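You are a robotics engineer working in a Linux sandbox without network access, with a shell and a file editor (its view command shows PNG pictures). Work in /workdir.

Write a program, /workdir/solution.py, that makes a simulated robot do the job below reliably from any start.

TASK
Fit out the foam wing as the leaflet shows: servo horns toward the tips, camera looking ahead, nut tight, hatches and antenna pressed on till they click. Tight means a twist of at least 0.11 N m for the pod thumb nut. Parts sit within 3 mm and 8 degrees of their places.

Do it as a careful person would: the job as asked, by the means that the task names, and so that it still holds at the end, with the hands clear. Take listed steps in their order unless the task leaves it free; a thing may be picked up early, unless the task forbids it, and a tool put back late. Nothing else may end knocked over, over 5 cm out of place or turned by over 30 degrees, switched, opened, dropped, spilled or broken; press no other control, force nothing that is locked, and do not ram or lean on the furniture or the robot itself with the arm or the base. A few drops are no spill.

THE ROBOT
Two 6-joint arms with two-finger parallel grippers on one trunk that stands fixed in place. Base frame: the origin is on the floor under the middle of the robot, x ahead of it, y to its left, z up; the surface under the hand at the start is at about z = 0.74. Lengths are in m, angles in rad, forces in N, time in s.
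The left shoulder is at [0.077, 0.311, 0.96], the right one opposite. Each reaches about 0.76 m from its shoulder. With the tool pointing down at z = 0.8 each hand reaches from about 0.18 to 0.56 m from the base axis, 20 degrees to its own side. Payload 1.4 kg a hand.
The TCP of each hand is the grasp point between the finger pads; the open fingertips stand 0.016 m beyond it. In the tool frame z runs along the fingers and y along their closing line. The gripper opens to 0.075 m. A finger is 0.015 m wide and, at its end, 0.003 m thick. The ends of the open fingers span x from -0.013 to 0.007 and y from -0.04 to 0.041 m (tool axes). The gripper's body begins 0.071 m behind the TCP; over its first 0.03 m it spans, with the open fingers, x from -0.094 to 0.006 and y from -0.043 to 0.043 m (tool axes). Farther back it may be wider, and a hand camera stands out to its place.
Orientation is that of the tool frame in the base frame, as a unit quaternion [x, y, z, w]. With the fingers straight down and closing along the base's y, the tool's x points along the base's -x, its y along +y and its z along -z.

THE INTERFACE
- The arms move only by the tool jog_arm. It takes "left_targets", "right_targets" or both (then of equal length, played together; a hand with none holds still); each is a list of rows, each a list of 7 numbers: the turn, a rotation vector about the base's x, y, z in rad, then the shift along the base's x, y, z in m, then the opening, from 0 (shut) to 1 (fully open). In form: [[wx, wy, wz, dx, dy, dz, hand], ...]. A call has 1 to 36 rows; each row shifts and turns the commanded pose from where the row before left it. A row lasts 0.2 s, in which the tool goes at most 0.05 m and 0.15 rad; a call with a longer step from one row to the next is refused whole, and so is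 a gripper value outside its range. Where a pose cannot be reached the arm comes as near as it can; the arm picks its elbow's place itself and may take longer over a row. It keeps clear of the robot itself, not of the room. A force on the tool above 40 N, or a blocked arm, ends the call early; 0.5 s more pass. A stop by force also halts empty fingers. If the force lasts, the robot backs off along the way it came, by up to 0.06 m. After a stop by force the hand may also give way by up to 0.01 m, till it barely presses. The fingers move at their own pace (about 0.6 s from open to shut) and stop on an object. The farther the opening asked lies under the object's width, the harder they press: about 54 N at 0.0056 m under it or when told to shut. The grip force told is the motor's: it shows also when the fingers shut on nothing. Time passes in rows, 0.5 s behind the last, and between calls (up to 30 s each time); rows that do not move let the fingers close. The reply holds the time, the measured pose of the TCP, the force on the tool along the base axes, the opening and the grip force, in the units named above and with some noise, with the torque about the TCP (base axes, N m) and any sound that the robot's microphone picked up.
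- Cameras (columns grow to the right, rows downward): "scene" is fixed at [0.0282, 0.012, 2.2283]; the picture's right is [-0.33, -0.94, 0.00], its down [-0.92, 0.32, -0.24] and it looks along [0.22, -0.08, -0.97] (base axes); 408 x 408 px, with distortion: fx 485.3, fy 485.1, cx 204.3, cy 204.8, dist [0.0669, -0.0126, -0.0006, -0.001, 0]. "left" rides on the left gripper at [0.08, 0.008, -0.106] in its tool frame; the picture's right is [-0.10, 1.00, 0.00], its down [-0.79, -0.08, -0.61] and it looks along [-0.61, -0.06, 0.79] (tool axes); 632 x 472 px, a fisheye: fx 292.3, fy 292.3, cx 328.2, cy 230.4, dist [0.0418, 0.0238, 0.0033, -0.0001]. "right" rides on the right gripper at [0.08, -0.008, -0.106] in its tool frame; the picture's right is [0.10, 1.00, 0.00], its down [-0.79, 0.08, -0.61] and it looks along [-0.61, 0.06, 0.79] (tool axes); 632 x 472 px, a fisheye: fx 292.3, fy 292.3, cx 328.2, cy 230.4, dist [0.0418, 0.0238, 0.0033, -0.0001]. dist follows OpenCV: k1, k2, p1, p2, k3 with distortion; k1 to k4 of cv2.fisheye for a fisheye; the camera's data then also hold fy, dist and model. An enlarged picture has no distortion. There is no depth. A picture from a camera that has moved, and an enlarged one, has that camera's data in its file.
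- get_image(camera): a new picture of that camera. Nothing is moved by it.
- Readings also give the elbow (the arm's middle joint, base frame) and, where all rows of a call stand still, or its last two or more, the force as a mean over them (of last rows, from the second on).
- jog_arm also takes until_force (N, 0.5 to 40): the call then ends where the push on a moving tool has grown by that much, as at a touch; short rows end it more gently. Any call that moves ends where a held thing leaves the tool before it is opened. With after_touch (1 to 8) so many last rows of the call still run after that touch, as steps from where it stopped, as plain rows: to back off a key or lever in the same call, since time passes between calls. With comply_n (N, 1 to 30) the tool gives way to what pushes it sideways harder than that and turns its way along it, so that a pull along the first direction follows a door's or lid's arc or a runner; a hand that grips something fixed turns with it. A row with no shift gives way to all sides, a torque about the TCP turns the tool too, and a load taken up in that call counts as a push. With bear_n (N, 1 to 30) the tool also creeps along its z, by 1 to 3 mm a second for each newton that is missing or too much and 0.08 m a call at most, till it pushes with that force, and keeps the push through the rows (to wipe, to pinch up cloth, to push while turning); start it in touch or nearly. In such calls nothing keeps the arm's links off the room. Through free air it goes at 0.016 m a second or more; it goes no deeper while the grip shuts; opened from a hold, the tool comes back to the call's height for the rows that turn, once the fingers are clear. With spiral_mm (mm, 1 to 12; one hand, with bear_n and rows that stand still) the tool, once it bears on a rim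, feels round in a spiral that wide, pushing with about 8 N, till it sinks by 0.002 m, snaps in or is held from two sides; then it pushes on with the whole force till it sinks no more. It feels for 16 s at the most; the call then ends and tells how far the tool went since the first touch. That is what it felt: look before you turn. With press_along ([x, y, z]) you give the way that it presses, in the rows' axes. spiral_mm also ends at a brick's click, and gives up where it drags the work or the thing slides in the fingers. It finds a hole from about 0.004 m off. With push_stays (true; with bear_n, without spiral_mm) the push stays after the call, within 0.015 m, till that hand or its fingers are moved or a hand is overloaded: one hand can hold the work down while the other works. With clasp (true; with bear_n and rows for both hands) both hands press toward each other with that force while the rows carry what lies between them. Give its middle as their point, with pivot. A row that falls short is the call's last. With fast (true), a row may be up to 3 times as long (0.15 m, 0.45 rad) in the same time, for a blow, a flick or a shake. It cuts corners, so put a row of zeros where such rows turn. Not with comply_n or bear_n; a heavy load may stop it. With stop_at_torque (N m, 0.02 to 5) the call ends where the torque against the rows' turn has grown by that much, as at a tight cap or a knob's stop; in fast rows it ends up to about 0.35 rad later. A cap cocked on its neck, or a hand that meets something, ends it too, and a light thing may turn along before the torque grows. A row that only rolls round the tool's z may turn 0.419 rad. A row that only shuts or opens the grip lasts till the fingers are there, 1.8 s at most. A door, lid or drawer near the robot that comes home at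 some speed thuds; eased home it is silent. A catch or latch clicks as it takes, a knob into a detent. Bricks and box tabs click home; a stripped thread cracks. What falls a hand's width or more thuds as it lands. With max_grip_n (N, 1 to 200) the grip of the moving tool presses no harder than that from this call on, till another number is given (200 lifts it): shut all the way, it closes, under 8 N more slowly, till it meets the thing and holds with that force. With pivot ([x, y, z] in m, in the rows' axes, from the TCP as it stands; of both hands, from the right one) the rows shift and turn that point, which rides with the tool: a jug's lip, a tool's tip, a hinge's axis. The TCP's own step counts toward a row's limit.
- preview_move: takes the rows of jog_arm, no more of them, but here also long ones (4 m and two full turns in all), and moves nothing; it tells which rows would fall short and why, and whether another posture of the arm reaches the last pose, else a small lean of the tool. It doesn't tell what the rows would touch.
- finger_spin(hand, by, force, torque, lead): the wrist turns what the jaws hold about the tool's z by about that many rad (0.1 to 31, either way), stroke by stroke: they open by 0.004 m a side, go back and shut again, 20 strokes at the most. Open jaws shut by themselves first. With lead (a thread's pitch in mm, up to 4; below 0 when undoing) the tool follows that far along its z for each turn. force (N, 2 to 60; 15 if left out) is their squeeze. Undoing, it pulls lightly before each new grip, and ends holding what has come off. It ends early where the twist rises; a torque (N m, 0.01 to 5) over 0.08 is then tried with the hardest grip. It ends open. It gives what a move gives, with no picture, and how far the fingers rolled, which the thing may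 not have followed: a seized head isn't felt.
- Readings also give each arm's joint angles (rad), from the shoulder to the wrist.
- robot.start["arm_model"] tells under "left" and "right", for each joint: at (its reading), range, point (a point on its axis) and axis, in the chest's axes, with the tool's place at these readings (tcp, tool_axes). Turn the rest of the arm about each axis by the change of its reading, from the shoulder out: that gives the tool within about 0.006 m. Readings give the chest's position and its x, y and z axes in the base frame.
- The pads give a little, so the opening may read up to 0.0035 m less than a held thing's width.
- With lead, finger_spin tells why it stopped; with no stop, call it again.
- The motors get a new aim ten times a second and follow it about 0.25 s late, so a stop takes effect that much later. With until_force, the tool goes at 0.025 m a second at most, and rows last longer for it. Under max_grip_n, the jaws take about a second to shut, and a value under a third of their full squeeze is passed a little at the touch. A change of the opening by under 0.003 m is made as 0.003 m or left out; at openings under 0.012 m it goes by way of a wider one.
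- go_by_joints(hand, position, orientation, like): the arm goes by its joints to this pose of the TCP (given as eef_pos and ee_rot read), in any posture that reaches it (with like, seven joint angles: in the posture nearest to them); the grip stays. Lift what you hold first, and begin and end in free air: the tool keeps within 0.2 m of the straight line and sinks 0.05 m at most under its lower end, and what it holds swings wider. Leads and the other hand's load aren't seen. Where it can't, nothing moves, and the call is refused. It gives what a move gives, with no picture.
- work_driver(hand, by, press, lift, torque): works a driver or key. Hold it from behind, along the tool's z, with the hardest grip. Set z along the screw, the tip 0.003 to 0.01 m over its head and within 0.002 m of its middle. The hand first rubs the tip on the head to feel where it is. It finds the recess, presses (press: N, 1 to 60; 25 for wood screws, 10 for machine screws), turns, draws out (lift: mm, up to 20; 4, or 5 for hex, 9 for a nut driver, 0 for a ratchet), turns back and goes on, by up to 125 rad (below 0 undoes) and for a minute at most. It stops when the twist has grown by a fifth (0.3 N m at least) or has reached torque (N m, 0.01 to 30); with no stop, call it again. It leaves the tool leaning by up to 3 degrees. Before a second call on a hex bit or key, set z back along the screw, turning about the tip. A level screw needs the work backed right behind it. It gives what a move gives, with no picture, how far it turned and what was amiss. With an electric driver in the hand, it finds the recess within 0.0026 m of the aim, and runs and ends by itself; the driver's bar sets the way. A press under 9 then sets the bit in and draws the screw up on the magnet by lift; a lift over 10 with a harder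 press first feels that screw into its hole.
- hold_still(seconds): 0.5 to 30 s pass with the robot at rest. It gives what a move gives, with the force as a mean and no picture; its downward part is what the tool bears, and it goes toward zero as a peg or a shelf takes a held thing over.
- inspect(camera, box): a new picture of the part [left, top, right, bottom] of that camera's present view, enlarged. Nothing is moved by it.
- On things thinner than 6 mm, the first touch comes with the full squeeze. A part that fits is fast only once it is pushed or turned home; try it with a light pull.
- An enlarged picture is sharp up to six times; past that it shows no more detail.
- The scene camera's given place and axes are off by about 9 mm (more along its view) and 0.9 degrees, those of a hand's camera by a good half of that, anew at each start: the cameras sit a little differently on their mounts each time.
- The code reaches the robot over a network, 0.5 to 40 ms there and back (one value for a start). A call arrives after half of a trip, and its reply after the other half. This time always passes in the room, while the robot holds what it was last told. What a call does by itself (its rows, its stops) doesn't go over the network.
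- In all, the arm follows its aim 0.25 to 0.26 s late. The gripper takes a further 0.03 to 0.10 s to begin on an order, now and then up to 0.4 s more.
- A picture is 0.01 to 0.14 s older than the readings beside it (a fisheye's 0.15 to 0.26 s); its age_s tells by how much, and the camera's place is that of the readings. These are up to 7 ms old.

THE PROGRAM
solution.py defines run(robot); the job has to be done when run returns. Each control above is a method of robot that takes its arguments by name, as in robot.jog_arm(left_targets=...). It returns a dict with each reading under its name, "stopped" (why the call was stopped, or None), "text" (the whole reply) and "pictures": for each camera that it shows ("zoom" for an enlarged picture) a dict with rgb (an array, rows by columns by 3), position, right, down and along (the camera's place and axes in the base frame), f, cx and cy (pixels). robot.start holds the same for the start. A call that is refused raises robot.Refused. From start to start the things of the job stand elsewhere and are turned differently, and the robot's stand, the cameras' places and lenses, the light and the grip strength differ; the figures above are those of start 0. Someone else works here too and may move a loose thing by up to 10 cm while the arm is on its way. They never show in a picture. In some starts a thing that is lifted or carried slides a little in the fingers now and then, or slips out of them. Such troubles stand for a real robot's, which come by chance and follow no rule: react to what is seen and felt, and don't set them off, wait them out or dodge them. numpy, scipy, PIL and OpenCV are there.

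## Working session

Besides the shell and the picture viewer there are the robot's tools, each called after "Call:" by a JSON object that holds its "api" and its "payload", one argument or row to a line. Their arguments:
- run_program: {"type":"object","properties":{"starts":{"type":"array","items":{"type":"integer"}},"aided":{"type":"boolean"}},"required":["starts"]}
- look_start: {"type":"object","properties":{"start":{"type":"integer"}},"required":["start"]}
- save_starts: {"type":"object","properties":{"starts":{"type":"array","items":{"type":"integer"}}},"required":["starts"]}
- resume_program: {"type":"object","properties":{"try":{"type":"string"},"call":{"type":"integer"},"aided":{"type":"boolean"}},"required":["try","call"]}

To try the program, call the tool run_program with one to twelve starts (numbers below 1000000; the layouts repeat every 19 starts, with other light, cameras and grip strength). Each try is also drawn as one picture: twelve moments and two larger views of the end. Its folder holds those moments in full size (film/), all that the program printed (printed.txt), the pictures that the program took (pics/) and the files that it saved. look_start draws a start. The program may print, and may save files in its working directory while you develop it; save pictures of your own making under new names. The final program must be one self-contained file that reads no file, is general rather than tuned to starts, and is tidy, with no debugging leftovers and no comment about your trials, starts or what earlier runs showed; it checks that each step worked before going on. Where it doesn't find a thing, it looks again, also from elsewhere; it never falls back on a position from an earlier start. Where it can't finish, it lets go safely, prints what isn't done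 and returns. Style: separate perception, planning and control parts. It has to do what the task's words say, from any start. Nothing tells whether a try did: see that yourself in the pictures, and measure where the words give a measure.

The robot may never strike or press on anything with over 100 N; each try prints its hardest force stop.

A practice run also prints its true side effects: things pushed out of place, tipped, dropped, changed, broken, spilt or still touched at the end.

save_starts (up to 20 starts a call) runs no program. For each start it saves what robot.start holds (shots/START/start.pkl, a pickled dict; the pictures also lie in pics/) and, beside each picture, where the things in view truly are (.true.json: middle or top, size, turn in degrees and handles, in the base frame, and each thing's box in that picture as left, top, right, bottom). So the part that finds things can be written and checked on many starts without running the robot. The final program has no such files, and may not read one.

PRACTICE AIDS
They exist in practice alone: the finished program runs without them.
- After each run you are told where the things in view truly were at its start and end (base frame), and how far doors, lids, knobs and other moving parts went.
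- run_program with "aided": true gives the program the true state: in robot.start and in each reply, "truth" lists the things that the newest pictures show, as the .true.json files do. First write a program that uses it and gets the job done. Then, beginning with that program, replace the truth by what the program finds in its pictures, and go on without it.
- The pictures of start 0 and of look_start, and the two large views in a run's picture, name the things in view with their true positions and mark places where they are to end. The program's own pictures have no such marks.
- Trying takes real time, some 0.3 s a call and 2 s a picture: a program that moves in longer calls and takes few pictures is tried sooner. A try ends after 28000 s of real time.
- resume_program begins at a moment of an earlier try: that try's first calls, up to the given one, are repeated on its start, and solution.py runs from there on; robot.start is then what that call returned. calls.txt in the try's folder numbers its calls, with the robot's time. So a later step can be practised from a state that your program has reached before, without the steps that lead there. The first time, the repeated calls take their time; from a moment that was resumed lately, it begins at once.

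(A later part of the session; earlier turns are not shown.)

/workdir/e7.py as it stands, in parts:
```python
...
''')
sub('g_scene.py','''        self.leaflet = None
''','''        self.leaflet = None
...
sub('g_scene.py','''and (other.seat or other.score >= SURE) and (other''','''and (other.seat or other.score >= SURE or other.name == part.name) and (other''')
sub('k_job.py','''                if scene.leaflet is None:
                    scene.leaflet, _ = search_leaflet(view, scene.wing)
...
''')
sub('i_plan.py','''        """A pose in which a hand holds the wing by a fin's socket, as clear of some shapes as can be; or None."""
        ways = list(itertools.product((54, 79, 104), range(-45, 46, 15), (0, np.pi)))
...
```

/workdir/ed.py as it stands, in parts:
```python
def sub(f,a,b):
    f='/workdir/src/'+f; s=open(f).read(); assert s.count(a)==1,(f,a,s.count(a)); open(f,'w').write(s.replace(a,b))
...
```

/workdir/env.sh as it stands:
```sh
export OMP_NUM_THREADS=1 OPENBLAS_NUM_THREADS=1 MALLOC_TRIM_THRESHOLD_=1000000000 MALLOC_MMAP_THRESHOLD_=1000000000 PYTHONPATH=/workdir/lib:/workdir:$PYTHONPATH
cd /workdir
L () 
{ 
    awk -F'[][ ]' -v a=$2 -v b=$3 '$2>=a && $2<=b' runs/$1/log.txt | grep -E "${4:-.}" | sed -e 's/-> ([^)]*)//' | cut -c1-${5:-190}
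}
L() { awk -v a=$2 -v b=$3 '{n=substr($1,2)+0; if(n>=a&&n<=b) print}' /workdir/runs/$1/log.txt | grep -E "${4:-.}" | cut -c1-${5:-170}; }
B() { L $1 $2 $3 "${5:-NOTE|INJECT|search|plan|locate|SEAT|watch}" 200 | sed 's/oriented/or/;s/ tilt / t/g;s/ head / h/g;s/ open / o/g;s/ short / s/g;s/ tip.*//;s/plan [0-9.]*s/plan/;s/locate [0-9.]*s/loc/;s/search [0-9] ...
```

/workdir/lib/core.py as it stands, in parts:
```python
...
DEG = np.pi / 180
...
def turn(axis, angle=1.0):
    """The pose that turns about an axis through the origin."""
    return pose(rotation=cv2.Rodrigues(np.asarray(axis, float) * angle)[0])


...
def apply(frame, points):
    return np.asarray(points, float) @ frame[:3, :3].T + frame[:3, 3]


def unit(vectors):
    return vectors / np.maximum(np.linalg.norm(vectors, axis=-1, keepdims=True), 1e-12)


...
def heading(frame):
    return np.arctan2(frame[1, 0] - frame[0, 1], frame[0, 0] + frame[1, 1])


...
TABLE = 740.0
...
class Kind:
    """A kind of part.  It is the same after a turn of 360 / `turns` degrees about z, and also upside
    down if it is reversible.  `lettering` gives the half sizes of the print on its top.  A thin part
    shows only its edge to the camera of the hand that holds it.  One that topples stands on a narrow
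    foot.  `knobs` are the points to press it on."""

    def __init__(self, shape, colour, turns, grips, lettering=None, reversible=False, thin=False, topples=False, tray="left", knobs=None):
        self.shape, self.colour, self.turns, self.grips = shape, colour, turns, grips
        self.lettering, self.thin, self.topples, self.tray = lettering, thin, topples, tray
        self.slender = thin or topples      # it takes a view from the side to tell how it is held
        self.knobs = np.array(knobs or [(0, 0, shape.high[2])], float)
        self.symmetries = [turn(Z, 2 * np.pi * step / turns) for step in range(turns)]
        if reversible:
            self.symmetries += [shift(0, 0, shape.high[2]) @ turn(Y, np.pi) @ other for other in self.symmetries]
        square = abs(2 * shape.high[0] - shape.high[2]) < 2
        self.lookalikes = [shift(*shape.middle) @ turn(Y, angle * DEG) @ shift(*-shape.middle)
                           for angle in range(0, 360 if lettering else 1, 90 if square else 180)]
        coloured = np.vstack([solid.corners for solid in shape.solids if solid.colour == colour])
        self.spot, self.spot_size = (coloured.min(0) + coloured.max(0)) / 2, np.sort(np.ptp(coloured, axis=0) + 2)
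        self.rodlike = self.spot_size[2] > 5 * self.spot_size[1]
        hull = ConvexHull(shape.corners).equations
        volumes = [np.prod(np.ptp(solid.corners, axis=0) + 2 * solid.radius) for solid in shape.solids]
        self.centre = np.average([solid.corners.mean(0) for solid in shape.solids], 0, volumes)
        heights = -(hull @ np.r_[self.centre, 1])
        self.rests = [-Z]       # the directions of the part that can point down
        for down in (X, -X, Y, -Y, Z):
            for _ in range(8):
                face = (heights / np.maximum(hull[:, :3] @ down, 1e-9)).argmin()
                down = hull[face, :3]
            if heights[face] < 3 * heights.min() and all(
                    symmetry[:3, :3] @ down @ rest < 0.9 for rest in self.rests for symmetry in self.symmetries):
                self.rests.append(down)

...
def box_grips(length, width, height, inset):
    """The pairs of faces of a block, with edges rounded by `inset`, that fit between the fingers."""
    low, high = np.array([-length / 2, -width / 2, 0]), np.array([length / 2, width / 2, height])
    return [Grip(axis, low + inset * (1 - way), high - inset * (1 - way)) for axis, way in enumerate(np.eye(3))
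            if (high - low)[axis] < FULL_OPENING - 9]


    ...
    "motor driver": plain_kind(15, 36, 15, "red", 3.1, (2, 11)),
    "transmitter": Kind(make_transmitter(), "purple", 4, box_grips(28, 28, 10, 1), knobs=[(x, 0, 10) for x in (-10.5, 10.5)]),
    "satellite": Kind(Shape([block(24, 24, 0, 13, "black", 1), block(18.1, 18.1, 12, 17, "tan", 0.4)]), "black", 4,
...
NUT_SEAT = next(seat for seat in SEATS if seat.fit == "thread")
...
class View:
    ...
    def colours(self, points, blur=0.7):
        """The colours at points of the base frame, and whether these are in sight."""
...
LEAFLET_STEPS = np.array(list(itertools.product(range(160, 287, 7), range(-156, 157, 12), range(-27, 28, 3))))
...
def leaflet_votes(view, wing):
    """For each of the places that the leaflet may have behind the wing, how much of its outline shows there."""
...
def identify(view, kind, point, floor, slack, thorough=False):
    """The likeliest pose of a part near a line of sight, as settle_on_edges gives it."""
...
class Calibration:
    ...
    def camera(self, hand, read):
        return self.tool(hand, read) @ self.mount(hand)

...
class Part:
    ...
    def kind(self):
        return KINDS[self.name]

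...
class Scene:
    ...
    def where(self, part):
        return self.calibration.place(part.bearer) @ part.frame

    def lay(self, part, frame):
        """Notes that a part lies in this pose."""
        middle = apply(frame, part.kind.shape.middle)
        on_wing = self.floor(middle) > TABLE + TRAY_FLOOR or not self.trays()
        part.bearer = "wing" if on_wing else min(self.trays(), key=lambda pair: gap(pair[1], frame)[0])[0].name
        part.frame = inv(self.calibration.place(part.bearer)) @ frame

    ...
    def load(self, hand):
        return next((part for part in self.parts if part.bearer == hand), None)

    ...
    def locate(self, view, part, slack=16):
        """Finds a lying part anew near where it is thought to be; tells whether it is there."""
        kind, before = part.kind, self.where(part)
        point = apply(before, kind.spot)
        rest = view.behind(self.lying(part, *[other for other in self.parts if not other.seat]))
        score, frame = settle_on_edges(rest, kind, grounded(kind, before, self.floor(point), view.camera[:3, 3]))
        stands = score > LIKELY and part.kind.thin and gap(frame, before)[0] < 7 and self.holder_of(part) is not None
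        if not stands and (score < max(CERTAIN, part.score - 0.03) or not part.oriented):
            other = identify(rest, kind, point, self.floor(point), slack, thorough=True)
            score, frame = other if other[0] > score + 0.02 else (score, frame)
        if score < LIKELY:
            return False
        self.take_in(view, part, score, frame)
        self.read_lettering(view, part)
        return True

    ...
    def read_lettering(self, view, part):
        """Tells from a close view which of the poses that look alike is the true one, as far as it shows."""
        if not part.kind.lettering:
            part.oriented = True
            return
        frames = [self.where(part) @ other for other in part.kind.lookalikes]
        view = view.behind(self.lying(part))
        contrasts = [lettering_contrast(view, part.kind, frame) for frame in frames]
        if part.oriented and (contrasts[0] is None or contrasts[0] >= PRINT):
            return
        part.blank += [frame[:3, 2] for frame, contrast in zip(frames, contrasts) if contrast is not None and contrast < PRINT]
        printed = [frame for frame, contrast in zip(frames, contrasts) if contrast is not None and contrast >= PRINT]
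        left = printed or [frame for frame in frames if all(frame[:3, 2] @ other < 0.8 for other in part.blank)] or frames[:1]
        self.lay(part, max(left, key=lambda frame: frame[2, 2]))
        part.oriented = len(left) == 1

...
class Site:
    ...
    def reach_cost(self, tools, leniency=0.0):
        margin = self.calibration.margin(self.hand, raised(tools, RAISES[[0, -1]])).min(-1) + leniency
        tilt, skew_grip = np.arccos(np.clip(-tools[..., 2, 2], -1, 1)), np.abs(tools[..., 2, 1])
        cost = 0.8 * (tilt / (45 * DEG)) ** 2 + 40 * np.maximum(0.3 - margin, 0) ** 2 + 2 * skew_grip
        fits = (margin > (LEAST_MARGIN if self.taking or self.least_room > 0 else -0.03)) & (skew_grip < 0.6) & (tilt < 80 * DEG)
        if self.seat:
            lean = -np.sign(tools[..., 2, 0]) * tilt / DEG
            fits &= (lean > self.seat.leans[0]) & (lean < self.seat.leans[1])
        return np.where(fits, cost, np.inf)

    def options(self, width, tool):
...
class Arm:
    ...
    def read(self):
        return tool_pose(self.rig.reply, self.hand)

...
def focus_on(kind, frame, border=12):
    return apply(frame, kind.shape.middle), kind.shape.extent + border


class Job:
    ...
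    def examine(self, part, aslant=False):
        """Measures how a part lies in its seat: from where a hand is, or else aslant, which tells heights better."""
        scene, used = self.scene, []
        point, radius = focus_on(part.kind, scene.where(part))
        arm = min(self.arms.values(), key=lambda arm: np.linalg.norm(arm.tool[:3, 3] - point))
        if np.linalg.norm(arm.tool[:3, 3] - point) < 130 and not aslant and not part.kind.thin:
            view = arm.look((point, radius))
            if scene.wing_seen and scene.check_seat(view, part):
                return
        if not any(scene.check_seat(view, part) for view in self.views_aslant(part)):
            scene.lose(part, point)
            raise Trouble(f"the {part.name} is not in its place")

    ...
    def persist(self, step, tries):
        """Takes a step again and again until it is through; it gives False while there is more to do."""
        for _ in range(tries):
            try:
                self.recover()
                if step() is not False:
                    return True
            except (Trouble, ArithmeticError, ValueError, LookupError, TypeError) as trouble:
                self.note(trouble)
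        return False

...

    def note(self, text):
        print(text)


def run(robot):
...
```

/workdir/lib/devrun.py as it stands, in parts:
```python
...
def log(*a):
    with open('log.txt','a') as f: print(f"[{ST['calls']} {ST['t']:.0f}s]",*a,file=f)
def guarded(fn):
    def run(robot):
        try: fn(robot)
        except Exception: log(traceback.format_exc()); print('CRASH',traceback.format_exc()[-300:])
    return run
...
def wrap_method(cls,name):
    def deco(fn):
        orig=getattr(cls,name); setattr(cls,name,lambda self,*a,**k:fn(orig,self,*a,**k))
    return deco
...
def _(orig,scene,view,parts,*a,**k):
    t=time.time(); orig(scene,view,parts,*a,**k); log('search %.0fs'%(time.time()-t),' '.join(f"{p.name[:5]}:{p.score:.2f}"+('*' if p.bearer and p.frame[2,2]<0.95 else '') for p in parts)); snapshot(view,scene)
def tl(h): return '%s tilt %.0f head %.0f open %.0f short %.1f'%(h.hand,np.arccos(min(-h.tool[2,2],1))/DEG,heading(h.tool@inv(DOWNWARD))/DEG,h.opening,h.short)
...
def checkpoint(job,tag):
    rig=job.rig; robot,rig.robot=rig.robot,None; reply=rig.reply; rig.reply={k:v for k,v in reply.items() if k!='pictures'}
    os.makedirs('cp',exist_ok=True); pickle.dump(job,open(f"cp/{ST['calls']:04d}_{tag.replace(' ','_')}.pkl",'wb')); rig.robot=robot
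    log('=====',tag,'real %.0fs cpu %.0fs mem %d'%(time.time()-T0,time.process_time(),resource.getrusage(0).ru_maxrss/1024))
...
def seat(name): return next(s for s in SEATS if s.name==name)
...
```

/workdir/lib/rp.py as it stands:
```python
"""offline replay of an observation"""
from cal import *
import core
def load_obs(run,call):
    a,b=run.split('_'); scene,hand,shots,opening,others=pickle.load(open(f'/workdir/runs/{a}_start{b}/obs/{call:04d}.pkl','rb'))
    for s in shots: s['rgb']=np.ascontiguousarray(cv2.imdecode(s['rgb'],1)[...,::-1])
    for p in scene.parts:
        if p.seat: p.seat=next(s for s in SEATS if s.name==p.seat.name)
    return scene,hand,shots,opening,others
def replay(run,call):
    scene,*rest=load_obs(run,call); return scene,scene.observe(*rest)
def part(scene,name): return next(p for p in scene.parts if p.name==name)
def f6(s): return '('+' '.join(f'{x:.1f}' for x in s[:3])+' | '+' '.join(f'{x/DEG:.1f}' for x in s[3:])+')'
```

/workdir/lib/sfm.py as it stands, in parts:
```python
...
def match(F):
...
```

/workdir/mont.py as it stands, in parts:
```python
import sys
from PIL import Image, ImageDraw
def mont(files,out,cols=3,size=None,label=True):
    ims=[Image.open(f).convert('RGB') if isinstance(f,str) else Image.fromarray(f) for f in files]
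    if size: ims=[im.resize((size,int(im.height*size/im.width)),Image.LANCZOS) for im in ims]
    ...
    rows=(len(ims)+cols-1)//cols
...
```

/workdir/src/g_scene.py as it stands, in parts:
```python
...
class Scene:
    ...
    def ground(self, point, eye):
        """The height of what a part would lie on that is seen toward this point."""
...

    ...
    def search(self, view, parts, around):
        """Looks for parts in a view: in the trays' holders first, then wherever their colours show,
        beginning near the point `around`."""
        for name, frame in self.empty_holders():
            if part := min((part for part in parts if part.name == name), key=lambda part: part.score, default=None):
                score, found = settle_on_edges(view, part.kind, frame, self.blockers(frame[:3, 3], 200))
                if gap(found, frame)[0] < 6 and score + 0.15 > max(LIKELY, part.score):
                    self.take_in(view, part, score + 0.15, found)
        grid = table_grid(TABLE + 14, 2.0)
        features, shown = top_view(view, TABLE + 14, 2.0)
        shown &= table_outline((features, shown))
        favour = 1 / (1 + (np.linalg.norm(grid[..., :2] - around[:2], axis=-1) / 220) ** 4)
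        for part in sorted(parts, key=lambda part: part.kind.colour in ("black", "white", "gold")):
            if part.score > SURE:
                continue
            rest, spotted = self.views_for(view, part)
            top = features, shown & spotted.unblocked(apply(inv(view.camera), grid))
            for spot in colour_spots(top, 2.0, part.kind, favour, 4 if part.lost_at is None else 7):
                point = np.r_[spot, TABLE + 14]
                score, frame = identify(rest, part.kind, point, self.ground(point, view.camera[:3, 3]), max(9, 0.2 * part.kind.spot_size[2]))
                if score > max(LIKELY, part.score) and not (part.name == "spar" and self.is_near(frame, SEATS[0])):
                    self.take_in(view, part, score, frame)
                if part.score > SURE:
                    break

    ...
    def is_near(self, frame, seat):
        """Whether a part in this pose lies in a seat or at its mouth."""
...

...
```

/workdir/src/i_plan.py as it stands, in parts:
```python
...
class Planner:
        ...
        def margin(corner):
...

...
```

```bash
cd /workdir; source env.sh; cat > unused.py <<'EOF'
import ast,re,collections
s=open('lib/core.py').read(); t=ast.parse(s)
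names=collections.Counter(re.findall(r'[A-Za-z_]\w*',s))
for n in ast.walk(t):
    d=[]
    if isinstance(n,(ast.FunctionDef,ast.ClassDef)): d=[n.name]
    elif isinstance(n,ast.Assign):
        for x in n.targets:
            for y in ast.walk(x):
                if isinstance(y,ast.Name): d.append(y.id)
                elif isinstance(y,ast.Attribute): d.append(y.attr)
    elif isinstance(n,ast.AnnAssign): d=[n.target.id]
    elif isinstance(n,(ast.Import,ast.ImportFrom)): d=[a.asname or a.name for a in n.names]
    for x in d:
        if names[x]<2 and not x.startswith('_'): print('unused',x,n.lineno)
    if isinstance(n,ast.FunctionDef):
        used={y.id for y in ast.walk(n) if isinstance(y,ast.Name) and isinstance(y.ctx,ast.Load)}
        for a in n.args.args:
            if a.arg not in used and a.arg!='self': print('arg',n.name,a.arg)
        for y in ast.walk(n):
            if isinstance(y,ast.Name) and isinstance(y.ctx,ast.Store) and y.id not in used and y.id!='_': print('local',n.name,y.id)
print(max(map(len,s.splitlines())),sum(len(l)>140 for l in s.splitlines()))
EOF
python3 unused.py; sed -n 1,40p src/a_base.py; cat lib/devrun.py | head -60
```

```text
local examine used
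148 3
"""Fits out the foam flying wing in the order of its leaflet.

Lengths are in mm and angles in rad; a pose is a 4 x 4 matrix.  The file has four parts:
geometry and the catalogue of shapes, perception, planning, and control.
"""
import contextlib
import functools
import itertools
import math
import time
from dataclasses import dataclass, field, replace, replace

import cv2
import numpy as np
from scipy.spatial import ConvexHull
from scipy.spatial.transform import Rotation, Slerp

cv2.setNumThreads(1)

# ======================================================================================
# Geometry
# ======================================================================================

X, Y, Z = np.eye(3)
DEG = np.pi / 180


def pose(position=(0, 0, 0), rotation=None):
    result = np.eye(4)
    result[:3, 3] = position
    if rotation is not None:
        result[:3, :3] = rotation
    return result


def shift(x, y, z):
    return pose((x, y, z))


def turn(axis, angle=1.0):
"""development wrapper: logging, annotated pictures, checkpoints"""
import core, re, os, traceback, glob, resource
from cal import *
from core import Rig, Arm, Job
T0=time.time(); ST=dict(calls=0,t=0,n=0,rig=None,verbose=True)
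def log(*a):
    with open('log.txt','a') as f: print(f"[{ST['calls']} {ST['t']:.0f}s]",*a,file=f)
def guarded(fn):
    def run(robot):
        try: fn(robot)
        except Exception: log(traceback.format_exc()); print('CRASH',traceback.format_exc()[-300:])
    return run
def f6(s): return '('+' '.join(f'{x:.1f}' for x in s[:3])+' | '+' '.join(f'{x/DEG:.1f}' for x in s[3:])+')'
def f3(s): return '('+' '.join(f'{x:.1f}' for x in s)+')'
def wrap_method(cls,name):
    def deco(fn):
        orig=getattr(cls,name); setattr(cls,name,lambda self,*a,**k:fn(orig,self,*a,**k))
    return deco
@wrap_method(Rig,'call')
def _(orig,rig,control,**k):
    if time.time()-T0>ST.get('cap',3600): raise SystemError('time cap')
    ST['calls']+=1; r=orig(rig,control,**k)
    if 't' in r: ST['t']=r['t']
    if 'truth' in r: ST['truth']=r['truth']
    if control not in('get_image','inspect'):
        h=k.get('hand') or ('left' if 'left_targets' in k else 'right'); a=rig.arms[h]; rows=np.array(k.get(h+'_targets',[[0]*7]))
        extra=[l for l in r['text'].split('\n') if not l.startswith(('left_','right_','t:','chest','truth')) and 'joints allow' not in l]
        log(h[0].upper(),control[:6] if control!='jog_arm' else f'{len(rows)}r',f3(rows[:,3:6].sum(0)*1000),'->',f3(a.tool[:3,3]),'F',f3(a.force),f'w{a.width:.1f}','Tz %.2f'%r[h+'_wrist_torque'][2] if 'stop_at_torque' in k else '',rel(h),{x:y for x,y in k.items() if 'targets' not in x} or '',re.sub(r'stops so far.*? N','',' '.join(extra))[:400])
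    return r
def snapshot(view,scene,tag='',extra=[]):
    items=[(WING,scene.wing)]*('wing' in scene.calibration.known)+[(TRAY,f) for _,f in scene.trays()]+scene.lying()+extra
    items=[(s,inv(view.camera)@f) for s,f in items]; p=scene.load(view.hand); ims=[]
    for pic in view.pictures:
        im=draw(pic,items,1,view.blockers)
        own=[(b[0],b[1]) for b in view.blockers]
        im=draw(pic,own[:1],1,view.blockers[1:],im=im); im=draw(pic,own[1:],1,view.blockers[:1],im=im)
        ims.append(np.pad(im,((0,632-im.shape[0]),(0,632-im.shape[1]),(0,0))) if im.shape[0]<632 else im[:632,:632])
    os.makedirs('an',exist_ok=True); cv2.imwrite(f"an/{ST['calls']:04d}{tag}.jpg",np.hstack(ims)[...,::-1],[cv2.IMWRITE_JPEG_QUALITY,88])
@wrap_method(Scene,'observe')
def _(orig,scene,hand,shots,opening,others):
    p=scene.load(hand); before=p and p.frame; C=scene.calibration; read=camera_pose(shots[-1])@inv(scene.nominal_mounts[hand]); rel0=inv(scene.wing)@C.tool(hand,read)
    os.makedirs('obs',exist_ok=True); pickle.dump((scene,hand,[{k:v for k,v in s.items() if k!='rgb'}|{'rgb':cv2.imencode('.jpg',s['rgb'][...,::-1],[1,97])[1]} for s in shots],opening,others),open(f"obs/{ST['calls']:04d}.pkl",'wb'))
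    v=orig(scene,hand,shots,opening,others); rel1=inv(scene.wing)@C.tool(hand,read); ST['view']=v
    log('look',hand[0].upper(),'wing' if scene.wing_seen else 'NO WING',f6(np.r_[rel1[:3,3]-rel0[:3,3],rotvec(rel1@inv(rel0))]),*(['load %.2f'%p.score,f6(as_step(p.frame@inv(before))),rel(hand),true_rel(p.name,ST['seat'].frame[:3,3]) if rel(hand) else ''] if p else []))
    snapshot(v,scene); return v
@wrap_method(Scene,'locate')
def _(orig,scene,view,part,*a,**k):
    b=scene.where(part); t=time.time(); ok=orig(scene,view,part,*a,**k); log('locate %.1fs'%(time.time()-t),part.name,ok,'%.2f'%part.score,f6(as_step(inv(b)@scene.where(part))),'up %.2f'%scene.where(part)[2,2],'oriented',part.oriented)
    snapshot(view,scene); return ok
_lc=core.lettering_contrast
def lc(view,kind,frame):
    c=_lc(view,kind,frame)
    if c is not None: log('lettering',kind.colour,'up %.1f'%frame[2,2],'%.3f'%c)
    return c
core.lettering_contrast=lc
@wrap_method(Scene,'check_seat')
def _(orig,scene,view,part):
    r=orig(scene,view,part); log('SEAT',part.seat.name,r,'out %.1f'%standing_out(part,part.kind.shape.corners).max(),'%.2f'%part.score,f6(misfit(part.kind,part.seat,part.frame)),true_rel(part.name,part.seat.frame[:3,3])); snapshot(view,scene); return r
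@wrap_method(Scene,'watch_load')
def _(orig,scene,view,part,tool,*a):
```

```bash
cd /workdir; source env.sh; grep -n -A8 'def make_transmitter' src/c_catalogue.py; for k in 200 201 202 203 204 205 206 207 208 209 210 211; do grep -h 'locate.*transmitter' runs/035_start$k/log.txt | sed 's/^\[\([0-9]*\) .*/\1/' | tr '\n' ','; echo -n " "; done; echo; python3 - <<'EOF'
import json,glob
for i in (0,1,2,3):
    d=json.load(open(glob.glob(f'/workdir/shots/{i}/pics/*left.true.json')[0]))
    d=d if isinstance(d,list) else d.get('things',d)
    print([t for t in d if 'transm' in t['name'] or 'satell' in t['name']])
EOF
```

```text
136:def make_transmitter():
137-    ribs = [box(-12, 12, y - 0.75, y + 0.75, 10, 12.5, "purple", outline=False) for y in (-11.5, -8.3, 8.3, 11.5)]
138-    return Shape([block(28, 28, 0, 10, "purple", 1), lathe([(5.3, 10), (5.3, 14)], "gold", sides=6, outline=False),
139-                  lathe([(3, 14), (3, 20.6), (2.15, 22)], "gold", sides=14)] + ribs)
140-
141-
142-def make_camera():
143-    lens = shift(-4.7, 0, 16.3) @ turn(Y, -75.6 * DEG)
144-    return Shape([block(18, 20, 0, 8.2, "teal", 0.8), box(-4.7, 9, -9.45, 9.45, 8.2, 24.9, "black", 1),
302, 240, 318, 288, 339, 279, 233, 331, 226, 240, 394, 293,314, 
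[{'name': 'satellite receiver', 'centre': [0.391, 0.218, 0.752], 'size': [0.024, 0.024, 0.017], 'yaw': -93.0, 'tilt': 0, 'foot_top_z': [0.744, 0.761], 'box': [154, 197, 175, 216]}, {'name': 'video transmitter', 'centre': [0.452, 0.277, 0.755], 'size': [0.028, 0.028, 0.022], 'yaw': -93.0, 'tilt': 0, 'foot_top_z': [0.744, 0.766], 'box': [200, 227, 222, 245]}]
[{'name': 'satellite receiver', 'centre': [0.387, 0.257, 0.752], 'size': [0.024, 0.024, 0.017], 'yaw': -88.0, 'tilt': 0, 'foot_top_z': [0.744, 0.761], 'box': [129, 194, 152, 215]}, {'name': 'video transmitter', 'centre': [0.442, 0.321, 0.755], 'size': [0.028, 0.028, 0.022], 'yaw': -88.0, 'tilt': 0, 'foot_top_z': [0.744, 0.766], 'box': [179, 222, 203, 243]}]
[{'name': 'satellite receiver', 'centre': [0.421, 0.169, 0.752], 'size': [0.024, 0.024, 0.017], 'yaw': 163.0, 'tilt': 0, 'foot_top_z': [0.744, 0.761], 'box': [164, 194, 182, 214]}, {'name': 'video transmitter', 'centre': [0.494, 0.22, 0.755], 'size': [0.028, 0.028, 0.022], 'yaw': -90.0, 'tilt': 0, 'foot_top_z': [0.744, 0.766], 'box': [204, 228, 218, 240]}]
[{'name': 'satellite receiver', 'centre': [0.32, 0.162, 0.752], 'size': [0.024, 0.024, 0.017], 'yaw': 163.0, 'tilt': 0, 'foot_top_z': [0.744, 0.761], 'box': [113, 156, 136, 181]}, {'name': 'video transmitter', 'centre': [0.479, 0.287, 0.755], 'size': [0.028, 0.028, 0.022], 'yaw': 8.0, 'tilt': 0, 'foot_top_z': [0.744, 0.766]}]
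```

```bash
cd /workdir; source env.sh; cat > t38.py <<'EOF'
from rp import *
import re
ims=[]
for k in range(200,212):
    c=int(next(re.match(r'\[(\d+)',l).group(1) for l in open(f'runs/035_start{k}/log.txt') if 'locate' in l and 'transmitter' in l))
    scene,view=replay(f'035_{k}',c); p=part(scene,'transmitter'); scene.locate(view,p); F=scene.where(p)
    x,y=np.meshgrid(np.arange(-18,18,0.15),np.arange(-18,18,0.15),indexing='ij')
    col,sh=view.colours(apply(F,np.stack([x,y,np.full_like(x,12)],-1)))
    ims.append(np.clip(col*1.3,0,255).astype(np.uint8))
    def stripes(F):
        x,y=np.meshgrid(np.arange(-6,6.1,0.5),np.r_[np.arange(-13,-6.5,0.25),np.arange(6.75,13.1,0.25)])
        c,s=view.colours(apply(F,np.stack([x,y,np.full_like(x,12)],-1))); b=np.log(c+10).mean(-1).mean(1).reshape(2,-1)
        return np.abs(np.diff(b,axis=1)).sum(1)
    print(k,round(heading(F)/DEG),f'{p.score:.2f}',stripes(F).round(2),stripes(F@turn(Z,np.pi/2)).round(2))
from mont import mont
mont(ims,'v/a.png',6,240)
EOF
python3 t38.py
```

```text
200 -1 0.61 [1.83 3.64] [0.24 0.32]
201 -1 0.71 [2.06 1.99] [0.88 0.08]
202 -1 0.69 [3.83 2.05] [0.19 0.2 ]
203 -2 0.68 [1.44 0.99] [0.4  0.05]
204 0 0.67 [1.35 2.89] [0.12 0.19]
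205 12 0.66 [2.42 4.68] [0.17 0.18]
206 59 0.74 [1.54 0.9 ] [0.57 0.1 ]
207 0 0.72 [2.   0.66] [0.24 0.24]
208 84 0.69 [0.24 0.17] [4.84 2.84]
209 -4 0.74 [1.15 0.84] [0.42 0.13]
210 4 0.70 [3.8  3.81] [0.09 0.15]
211 0 0.77 [1.45 1.66] [0.23 0.12]
```

View /workdir/v/a.png

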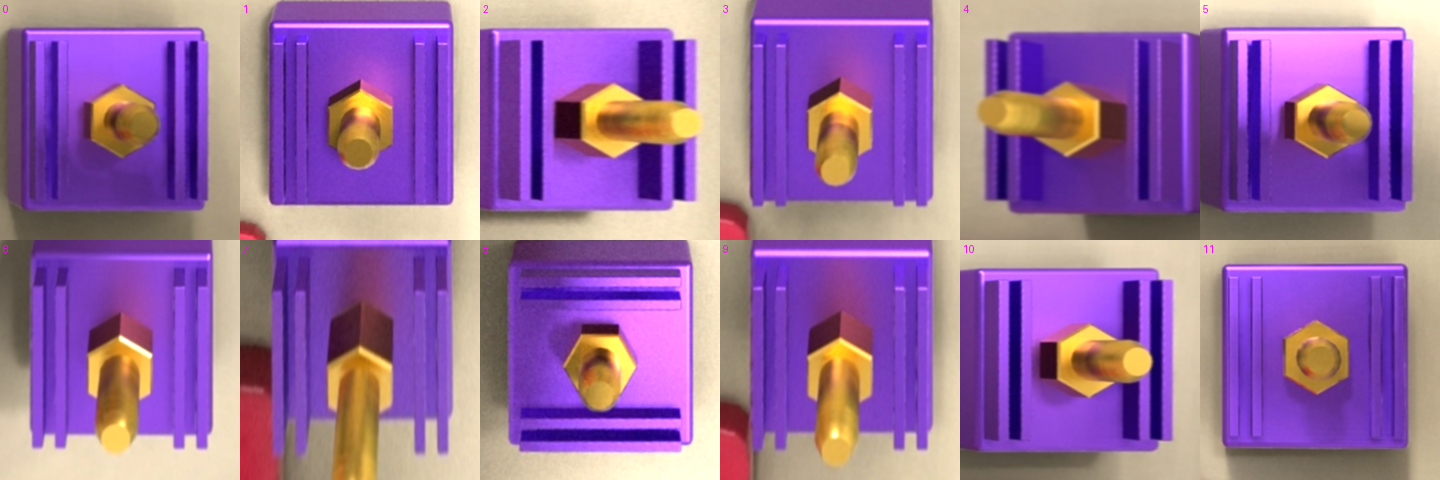

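```bash
cd /workdir; source env.sh; grep -n "note" lib/devrun.py dev_sol.sh dev_drop.sh; cat dev_sol.sh; cat > e8.py <<'EOF'
from ed import *
sub('a_base.py','replace, replace','replace')
sub('k_job.py','''        scene, used = self.scene, []
        point, radius = focus_on(part.kind, scene.where(part))
        arm = min(''','''        scene = self.scene
        point, radius = focus_on(part.kind, scene.where(part))
        arm = min(''')
sub('c_catalogue.py','''`lettering` gives the half sizes of the print on its top.  A thin part
    shows only its edge to the camera of the hand that holds it.  One that topples stands on a narrow
    foot.  `knobs` are the points to press it on."""

    def __init__(self, shape, colour, turns, grips, lettering=None, reversible=False, thin=False, topples=False, tray="left", knobs=None):
        self.shape, self.colour, self.turns, self.grips = shape, colour, turns, grips
        self.lettering, self.thin, self.topples, self.tray = lettering, thin, topples, tray
''','''`lettering` gives the half sizes of the print on its top; a ribbed part
    is square but for the ribs there.  A thin part shows only its edge to the camera of the hand that
    holds it.  One that topples stands on a narrow foot.  `knobs` are the points to press it on."""

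    def __init__(self, shape, colour, turns, grips, lettering=None, ribbed=False, reversible=False, thin=False, topples=False,
                 tray="left", knobs=None):
        self.shape, self.colour, self.turns, self.grips = shape, colour, turns, grips
        self.lettering, self.ribbed, self.thin, self.topples, self.tray = lettering, ribbed, thin, topples, tray
''')
sub('c_catalogue.py','''90 if square else 180)]
''','''90 if square else 180)] + [turn(Z, np.pi / 2)] * ribbed
''')
sub('c_catalogue.py','''"purple", 4, box_grips(28, 28, 10, 1), knobs=''','''"purple", 2, box_grips(28, 28, 10, 1), ribbed=True,
                        knobs=''')
open('src/e_search.py','a').write('''

def rib_contrast(view, frame):
    """How strongly stripes show where the transmitter in this pose has its ribs."""
    x, y = np.meshgrid(np.arange(-6, 6.1, 0.5), np.outer((1, -1), np.arange(6.75, 13.1, 0.25)).ravel())
    colours, _ = view.colours(apply(frame, np.stack([x, y, np.full_like(x, 12)], -1)))
    brightness = np.log(colours + 10).mean((1, 2)).reshape(2, -1)
    return np.abs(np.diff(brightness)).sum(1).min() * (unit(view.camera[:3, 3] - frame[:3, 3]) @ frame[:3, 2] > 0.3)
''')
sub('g_scene.py','''        if not part.kind.lettering:
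            part.oriented = True
            return
        frames = [self.where(part) @ other for other in part.kind.lookalikes]
''','''        frames = [self.where(part) @ other for other in part.kind.lookalikes]
        if part.kind.ribbed and rib_contrast(view, frames[1]) > 1.5 * rib_contrast(view, frames[0]) + 0.15:
            self.lay(part, frames[1])
        if not part.kind.lettering:
            part.oriented = True
            return
''')
for f in ('g_scene.py','k_job.py'):
    s=open('src/'+f).read().replace('read_lettering','read_marks'); open('src/'+f,'w').write(s)
sub('i_plan.py','''            fits &= (lean > self.seat.leans[0]) & (lean < self.seat.leans[1])
''','''            fits &= (lean > self.seat.leans[0]) & (lean < self.seat.leans[1])
            cost += 3 * (self.seat is NUT_SEAT and self.hand == "left")       # the wing is kept in the right hand's reach
''')
sub('k_job.py','''                self.note(trouble)
''','''                print(f"A step went wrong: {trouble}")
''')
sub('k_job.py','''
    def note(self, text):
        print(text)
''','')
EOF
python3 e8.py; grep -n read_lettering lib/*.py t*.py | grep -v core.py; awk 'length>140{print FILENAME": "FNR}' src/*.py
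```

```text
lib/devrun.py:70:Job.note=lambda job,e:log("NOTE",e,*([] if isinstance(e,Trouble) else ["Error",traceback.format_exc()]))
#!/bin/bash
# dev_sol.sh 'python slice/expr of SEATS' cap
cat > /workdir/solution.py <<EOT
import sys,os; sys.path[:0]=['/workdir/lib','/workdir']; os.environ['OMP_NUM_THREADS']=os.environ['OPENBLAS_NUM_THREADS']='1'
from devrun import *
START=int(os.getcwd().split('start')[-1])
@guarded
def run(robot):
    ST['cap']=${2:-3600}; job=Job(Rig(robot)); ST['job']=job; job.persist(job.survey,3); job.persist(job.arrange,1)
    bad=[s.name for s in $1 if not job.fit(s)]
    checkpoint(job,'end'); job.persist(job.withdraw,3)
    print('NOT DONE',bad)
EOT
src/g_scene.py: 408
src/g_scene.py: 434
src/i_plan.py: 345
```

```bash
cd /workdir; source env.sh; sed -n 60,130p lib/devrun.py | cut -c1-260; sed -n '408p;434p' src/g_scene.py; sed -n 345p src/i_plan.py; cat t7.py | head -30
```

```text
def _(orig,scene,view,part,tool,*a):
    b=part.frame; r=orig(scene,view,part,tool,*a); log('watch',r is not None,f6(as_step(inv(PADS)@part.frame@inv(b)@PADS)),*(['all',f6(as_step(inv(tool@b)@r))] if a and r is not None else [])); snapshot(view,scene,extra=[(part.kind.shape,tool@part.frame if r i
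@wrap_method(Scene,'search')
def _(orig,scene,view,parts,*a,**k):
    t=time.time(); orig(scene,view,parts,*a,**k); log('search %.0fs'%(time.time()-t),' '.join(f"{p.name[:5]}:{p.score:.2f}"+('*' if p.bearer and p.frame[2,2]<0.95 else '') for p in parts)); snapshot(view,scene)
def tl(h): return '%s tilt %.0f head %.0f open %.0f short %.1f'%(h.hand,np.arccos(min(-h.tool[2,2],1))/DEG,heading(h.tool@inv(DOWNWARD))/DEG,h.opening,h.short)
@wrap_method(Planner,'plan')
def _(orig,pl,part,seat,*a,**k):
    t=time.time(); c=orig(pl,part,seat,*a,**k)
    log('plan %.1fs'%(time.time()-t),seat.name,c.seat.name if c.seat else 'table','%.1f'%c.cost,*([tl(c.take),'>',tl(c.leave) if c.leave else 'HANDOVER','tip',f3(apply(c.take.grasp,(0,0,TIP))),'w',c.take.width] if c.take else [])); return c
Job.note=lambda job,e:log("NOTE",e,*([] if isinstance(e,Trouble) else ["Error",traceback.format_exc()]))
def rel(h):
    job=ST.get('job'); p=job and job.scene.load(h)
    if not p or not ST.get('seat'): return ''
    m=min((job.misfit(job.arms[h],p,s) for s in SEATS if s.kind==p.name),key=lambda m:np.linalg.norm(m[:3]))
    return 'rel '+f6(m) if np.linalg.norm(m[:2])<30 else ''
def checkpoint(job,tag):
    rig=job.rig; robot,rig.robot=rig.robot,None; reply=rig.reply; rig.reply={k:v for k,v in reply.items() if k!='pictures'}
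    os.makedirs('cp',exist_ok=True); pickle.dump(job,open(f"cp/{ST['calls']:04d}_{tag.replace(' ','_')}.pkl",'wb')); rig.robot=robot
    log('=====',tag,'real %.0fs cpu %.0fs mem %d'%(time.time()-T0,time.process_time(),resource.getrusage(0).ru_maxrss/1024))
@wrap_method(Job,'fit')
def _(orig,job,seat,*a,**k):
    checkpoint(job,seat.name); ST['seat']=seat; ST['job']=job; return orig(job,seat,*a,**k)
def resume(robot,path):
    job=pickle.load(open(path,'rb')); job.rig.robot=robot; ST['calls']=int(os.path.basename(path)[:4])
    if 'left_eef_pos' in robot.start: job.rig.reply=robot.start
    for p in job.scene.parts:
        if p.seat: p.seat=seat(p.seat.name)
    job.done=[seat(s.name) for s in job.done]; ST['job']=job
    return job
def seat(name): return next(s for s in SEATS if s.name==name)
def true_rel(kind,near=None):
    T=ST.get('truth')
    if not T: return ''
    w=next((t for t in T if t['name']=='foam wing'),None) or ST.get('wing_truth')
    if not w: return 'no wing'
    ST['wing_truth']=w; W=shift(w['centre'][0]*1000,w['centre'][1]*1000,740)@turn(Z,(w['yaw']+90)*DEG)
    c=[t for t in T if NAMES.get(t['name'])==kind]
    if not c: return 'not in truth'
    t=min(c,key=lambda t:np.linalg.norm(apply(inv(W),np.array(t['centre'])*1000)-(near if near is not None else 0)))
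    return 'TRUE %s yaw %.0f tilt %.0f z %s'%(f3(apply(inv(W),np.array(t['centre'])*1000)+(2,0,0)),wrap(t['yaw']-w['yaw'],360),t['tilt'],[round(z*1000-740) for z in t['foot_top_z']])
@wrap_method(Job,'hover')
def _(orig,job,arm,part,seat):
    r=orig(job,arm,part,seat)
    if seat.fit in('thread','clips','post','slot'): checkpoint(job,'over '+seat.name)
    return r
@wrap_method(Job,'run_down')
def _(orig,job,arm,part,height,*a):
    checkpoint(job,'nut %.1f'%height)
    r=orig(job,arm,part,height,*a); log('run_down',r); return r
@wrap_method(Arm,'travel')
def _(orig,arm,goal):
    part=arm.rig.scene.load(arm.hand); drops=ST.get('drop',[])
    if part and part.name in drops and gap(arm.tool,goal)[0]>120 and (route:=arm.route(goal)) is not None:
        drops.remove(part.name); steps=arm.steps_through(route,arm.ROW_SHIFT,arm.ROW_TURN); rng=ST['rng']
        k=int(rng.integers(min(2,len(steps)-1),max(min(9,len(steps)),1)))
        rows=[[*map(float,s[3:]),*(float(v)/1000 for v in s[:3]),0 if i<k else min((arm.width+14)/75,1)] for i,s in enumerate(steps[:k+2])]
        arm.rig.call('jog_arm',**{arm.hand+'_targets':rows}); log('INJECT',part.name,k,len(steps),'wing',f3(apply(inv(arm.rig.scene.wing),arm.tool[:3,3])))
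        arm.set_opening(0)
    return orig(arm,goal)
                score, frame = identify(rest, part.kind, point, self.ground(point, view.camera[:3, 3]), max(9, 0.2 * part.kind.spot_size[2]))
        if part.name == "spar" or not (self.is_near(self.where(part), seat) if part.lies else math.dist(part.lost_at[:2], home[:2, 3]) < 40):
        margin = np.minimum(self.calibration.margin(giver, offers[:, None] @ ways), self.calibration.margin(taker, (offers @ tool)[:, None] @ ways))
from truthscene import *
import time
def tl(h): return '%.0f'%(np.arccos(min(-h.tool[2,2],1))/DEG)
only=sys.argv[1].split(',')
for i in map(int,sys.argv[2:]):
    S=truth_scene(i); P=Planner(S); out=[]; t0=time.time()
    g=P.wing_goal()
    if g is not None: S.calibration.put("wing",g)
    for t in TRAYS.values():
        g=P.tray_goal(t.name)
        if g is not None: h=P.sliding(t.name,g); out.append(t.name+(" "+h.hand+str(h.grasp[:3,3].round()) if h else " STUCK")); S.calibration.put(t.name,g)
    for seat in SEATS:
        parts=[p for p in S.parts if p.name==seat.kind and not p.seat and p.bearer]
        if not parts: out.append(seat.name[:8]+' absent'); continue
        part=parts[0]
        if seat.kind in only:
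            f=S.where(part); msg=seat.name[:9]+str(f[:3,3].round())+':'
            for leg in range(4):
                c,part=min(((P.plan(p,seat),p) for p in parts),key=lambda e:e[0].cost); parts=[part]
                if not c.take: msg+='NONE'; break
                msg+=f"{c.take.hand[0].upper()}{tl(c.take)}/{tl(c.leave)}"+f'({c.cost:.1f})'
                if c.seat is seat: break
                msg+='}' if c.seat else '>'; S.lay(part,c.leave.frame); part.seat=c.seat
            out.append(msg)
        part.bearer,part.frame,part.seat='wing',seat.frame,seat
    print(i,'%.0fs'%(time.time()-t0),' '.join(out),flush=True)
```

```bash
cd /workdir; source env.sh; cat > e9.py <<'EOF'
from ed import *
sub('g_scene.py','''                point = np.r_[spot, TABLE + 14]
                score, frame = identify(rest, part.kind, point, self.ground(point, view.camera[:3, 3]), max(9, 0.2 * part.kind.spot_size[2]))
''','''                point, slack = np.r_[spot, TABLE + 14], max(9, 0.2 * part.kind.spot_size[2])
                score, frame = identify(rest, part.kind, point, self.ground(point, view.camera[:3, 3]), slack)
''')
sub('g_scene.py','''        if part.name == "spar" or not (self.is_near(self.where(part), seat) if part.lies else math.dist(part.lost_at[:2], home[:2, 3]) < 40):
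''','''        near = self.is_near(self.where(part), seat) if part.lies else math.dist(part.lost_at[:2], home[:2, 3]) < 40
        if part.name == "spar" or not near:
''')
sub('i_plan.py','''        margin = np.minimum(self.calibration.margin(giver, offers[:, None] @ ways), self.calibration.margin(taker, (offers @ tool)[:, None] @ ways))
''','''        margin = np.minimum(self.calibration.margin(giver, offers[:, None] @ ways),
                            self.calibration.margin(taker, (offers @ tool)[:, None] @ ways))
''')
s=open('lib/devrun.py').read()
a=s.index('Job.note='); b=s.index('\n',a)
s=s[:a]+'''import sys
def _print(*a):
    e=sys.exc_info()[1]
    log("NOTE",*([e] if e else a),*([] if e is None or isinstance(e,Trouble) else ["Error",traceback.format_exc()]))
    if e is None: print(*a)
core.print=_print
@wrap_method(Job,'survey')
def _(orig,job):
    ST['job']=job; r=orig(job); s=job.scene; log('leaflet',LEAFLET_STEPS[s.leaflet_votes.argmax()],'%.0f'%s.leaflet_votes.max()); return r
@wrap_method(Job,'withdraw')
def _(orig,job):
    checkpoint(job,'end'); return orig(job)'''+s[b:]
open('lib/devrun.py','w').write(s)
open('dev_full.sh','w').write('''#!/bin/bash
cat > /workdir/solution.py <<EOT
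import sys,os; sys.path[:0]=['/workdir/lib','/workdir']; os.environ['OMP_NUM_THREADS']=os.environ['OPENBLAS_NUM_THREADS']='1'
from devrun import *
ST['cap']=6000
run=guarded(core.run)
EOT
''')
EOF
python3 e9.py; chmod +x dev_full.sh; python3 build.py; python3 unused.py; python3 t7.py transmitter,nut $(seq 0 18) 2>&1 | cut -c1-150
```

```text
140 0
0 2s video tra[452. 277. 744.]:L30/30(3.8) thumb nut[ 248. -573.  740.]:R15/15(0.7)
1 1s video tra[442. 321. 744.]:L30/30(3.3) thumb nut[ 266. -431.  744.]:R15/15(0.7)
2 0s video tra[494. 220. 744.]:L45/45(4.2) thumb nut[ 441. -622.  740.]:R15/15(1.7)
3 0s video tra[479. 287. 744.]:L30/30(4.0) thumb nut[ 367. -565.  744.]:R15/15(0.7)
4 1s video tra[444. 320. 744.]:L30/30(3.3) thumb nut[ 418. -512.  743.]:R15/15(1.2)
5 1s video tra[347. 147. 744.]:R15/15(3.1) thumb nut[ 382. -538.  744.]:R15/15(1.1)
6 1s video tra[494. 370. 744.]:L15/15(2.6) thumb nut[ 452. -451.  744.]:R15/15(1.7)
7 1s video tra[394. 320. 744.]:L15/15(2.8) thumb nut[ 398. -510.  744.]:R15/15(0.7)
8 1s video tra[521. 376. 744.]:L15/15(2.6) thumb nut[ 324. -329.  744.]:R15/15(1.0) camera absent
9 0s video tra[444. 273. 744.]:L30/30(3.7) thumb nut[ 284. -536.  744.]:R15/15(0.7)
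10 1s video tra[402. 259. 744.]:L30/30(3.3) thumb nut[ 253. -542.  744.]:R15/15(0.7)
11 1s gear tray left[60. 92. 21.] video tra[383. 422. 744.]:L0/0(2.5) thumb nut[ 255. -372.  744.]:R15/15(0.7)
12 1s video tra[494. 320. 744.]:L30/30(3.3) thumb nut[ 305. -319.  740.]:R15/15(0.7)
13 1s video tra[397. 315. 744.]:L15/15(2.8) thumb nut[ 329. -513.  743.]:R15/15(1.2)
14 1s gear tray left[60. 92. 21.] video tra[382. 270. 744.]:L30/30(3.3) thumb nut[ 363. -556.  744.]:R15/15(1.7)
15 1s video tra[485. 440. 744.]:L0/0(2.4) thumb nut[ 441. -378.  744.]:R15/15(0.7)
16 1s video tra[372. 275. 744.]:L30/30(3.3) thumb nut[ 312. -543.  744.]:R15/15(1.8)
17 0s video tra[394. 220. 744.]:L45/45(4.2) thumb nut[ 268. -555.  744.]:R15/15(0.7)
18 1s video tra[404. 428. 744.]:L0/0(2.4) thumb nut[ 272. -351.  744.]:R15/15(0.7)
```

```bash
cd /workdir; ./dev_full.sh; cp -r src src_037; cat solution.py
```

```text
import sys,os; sys.path[:0]=['/workdir/lib','/workdir']; os.environ['OMP_NUM_THREADS']=os.environ['OPENBLAS_NUM_THREADS']='1'
from devrun import *
ST['cap']=6000
run=guarded(core.run)
```

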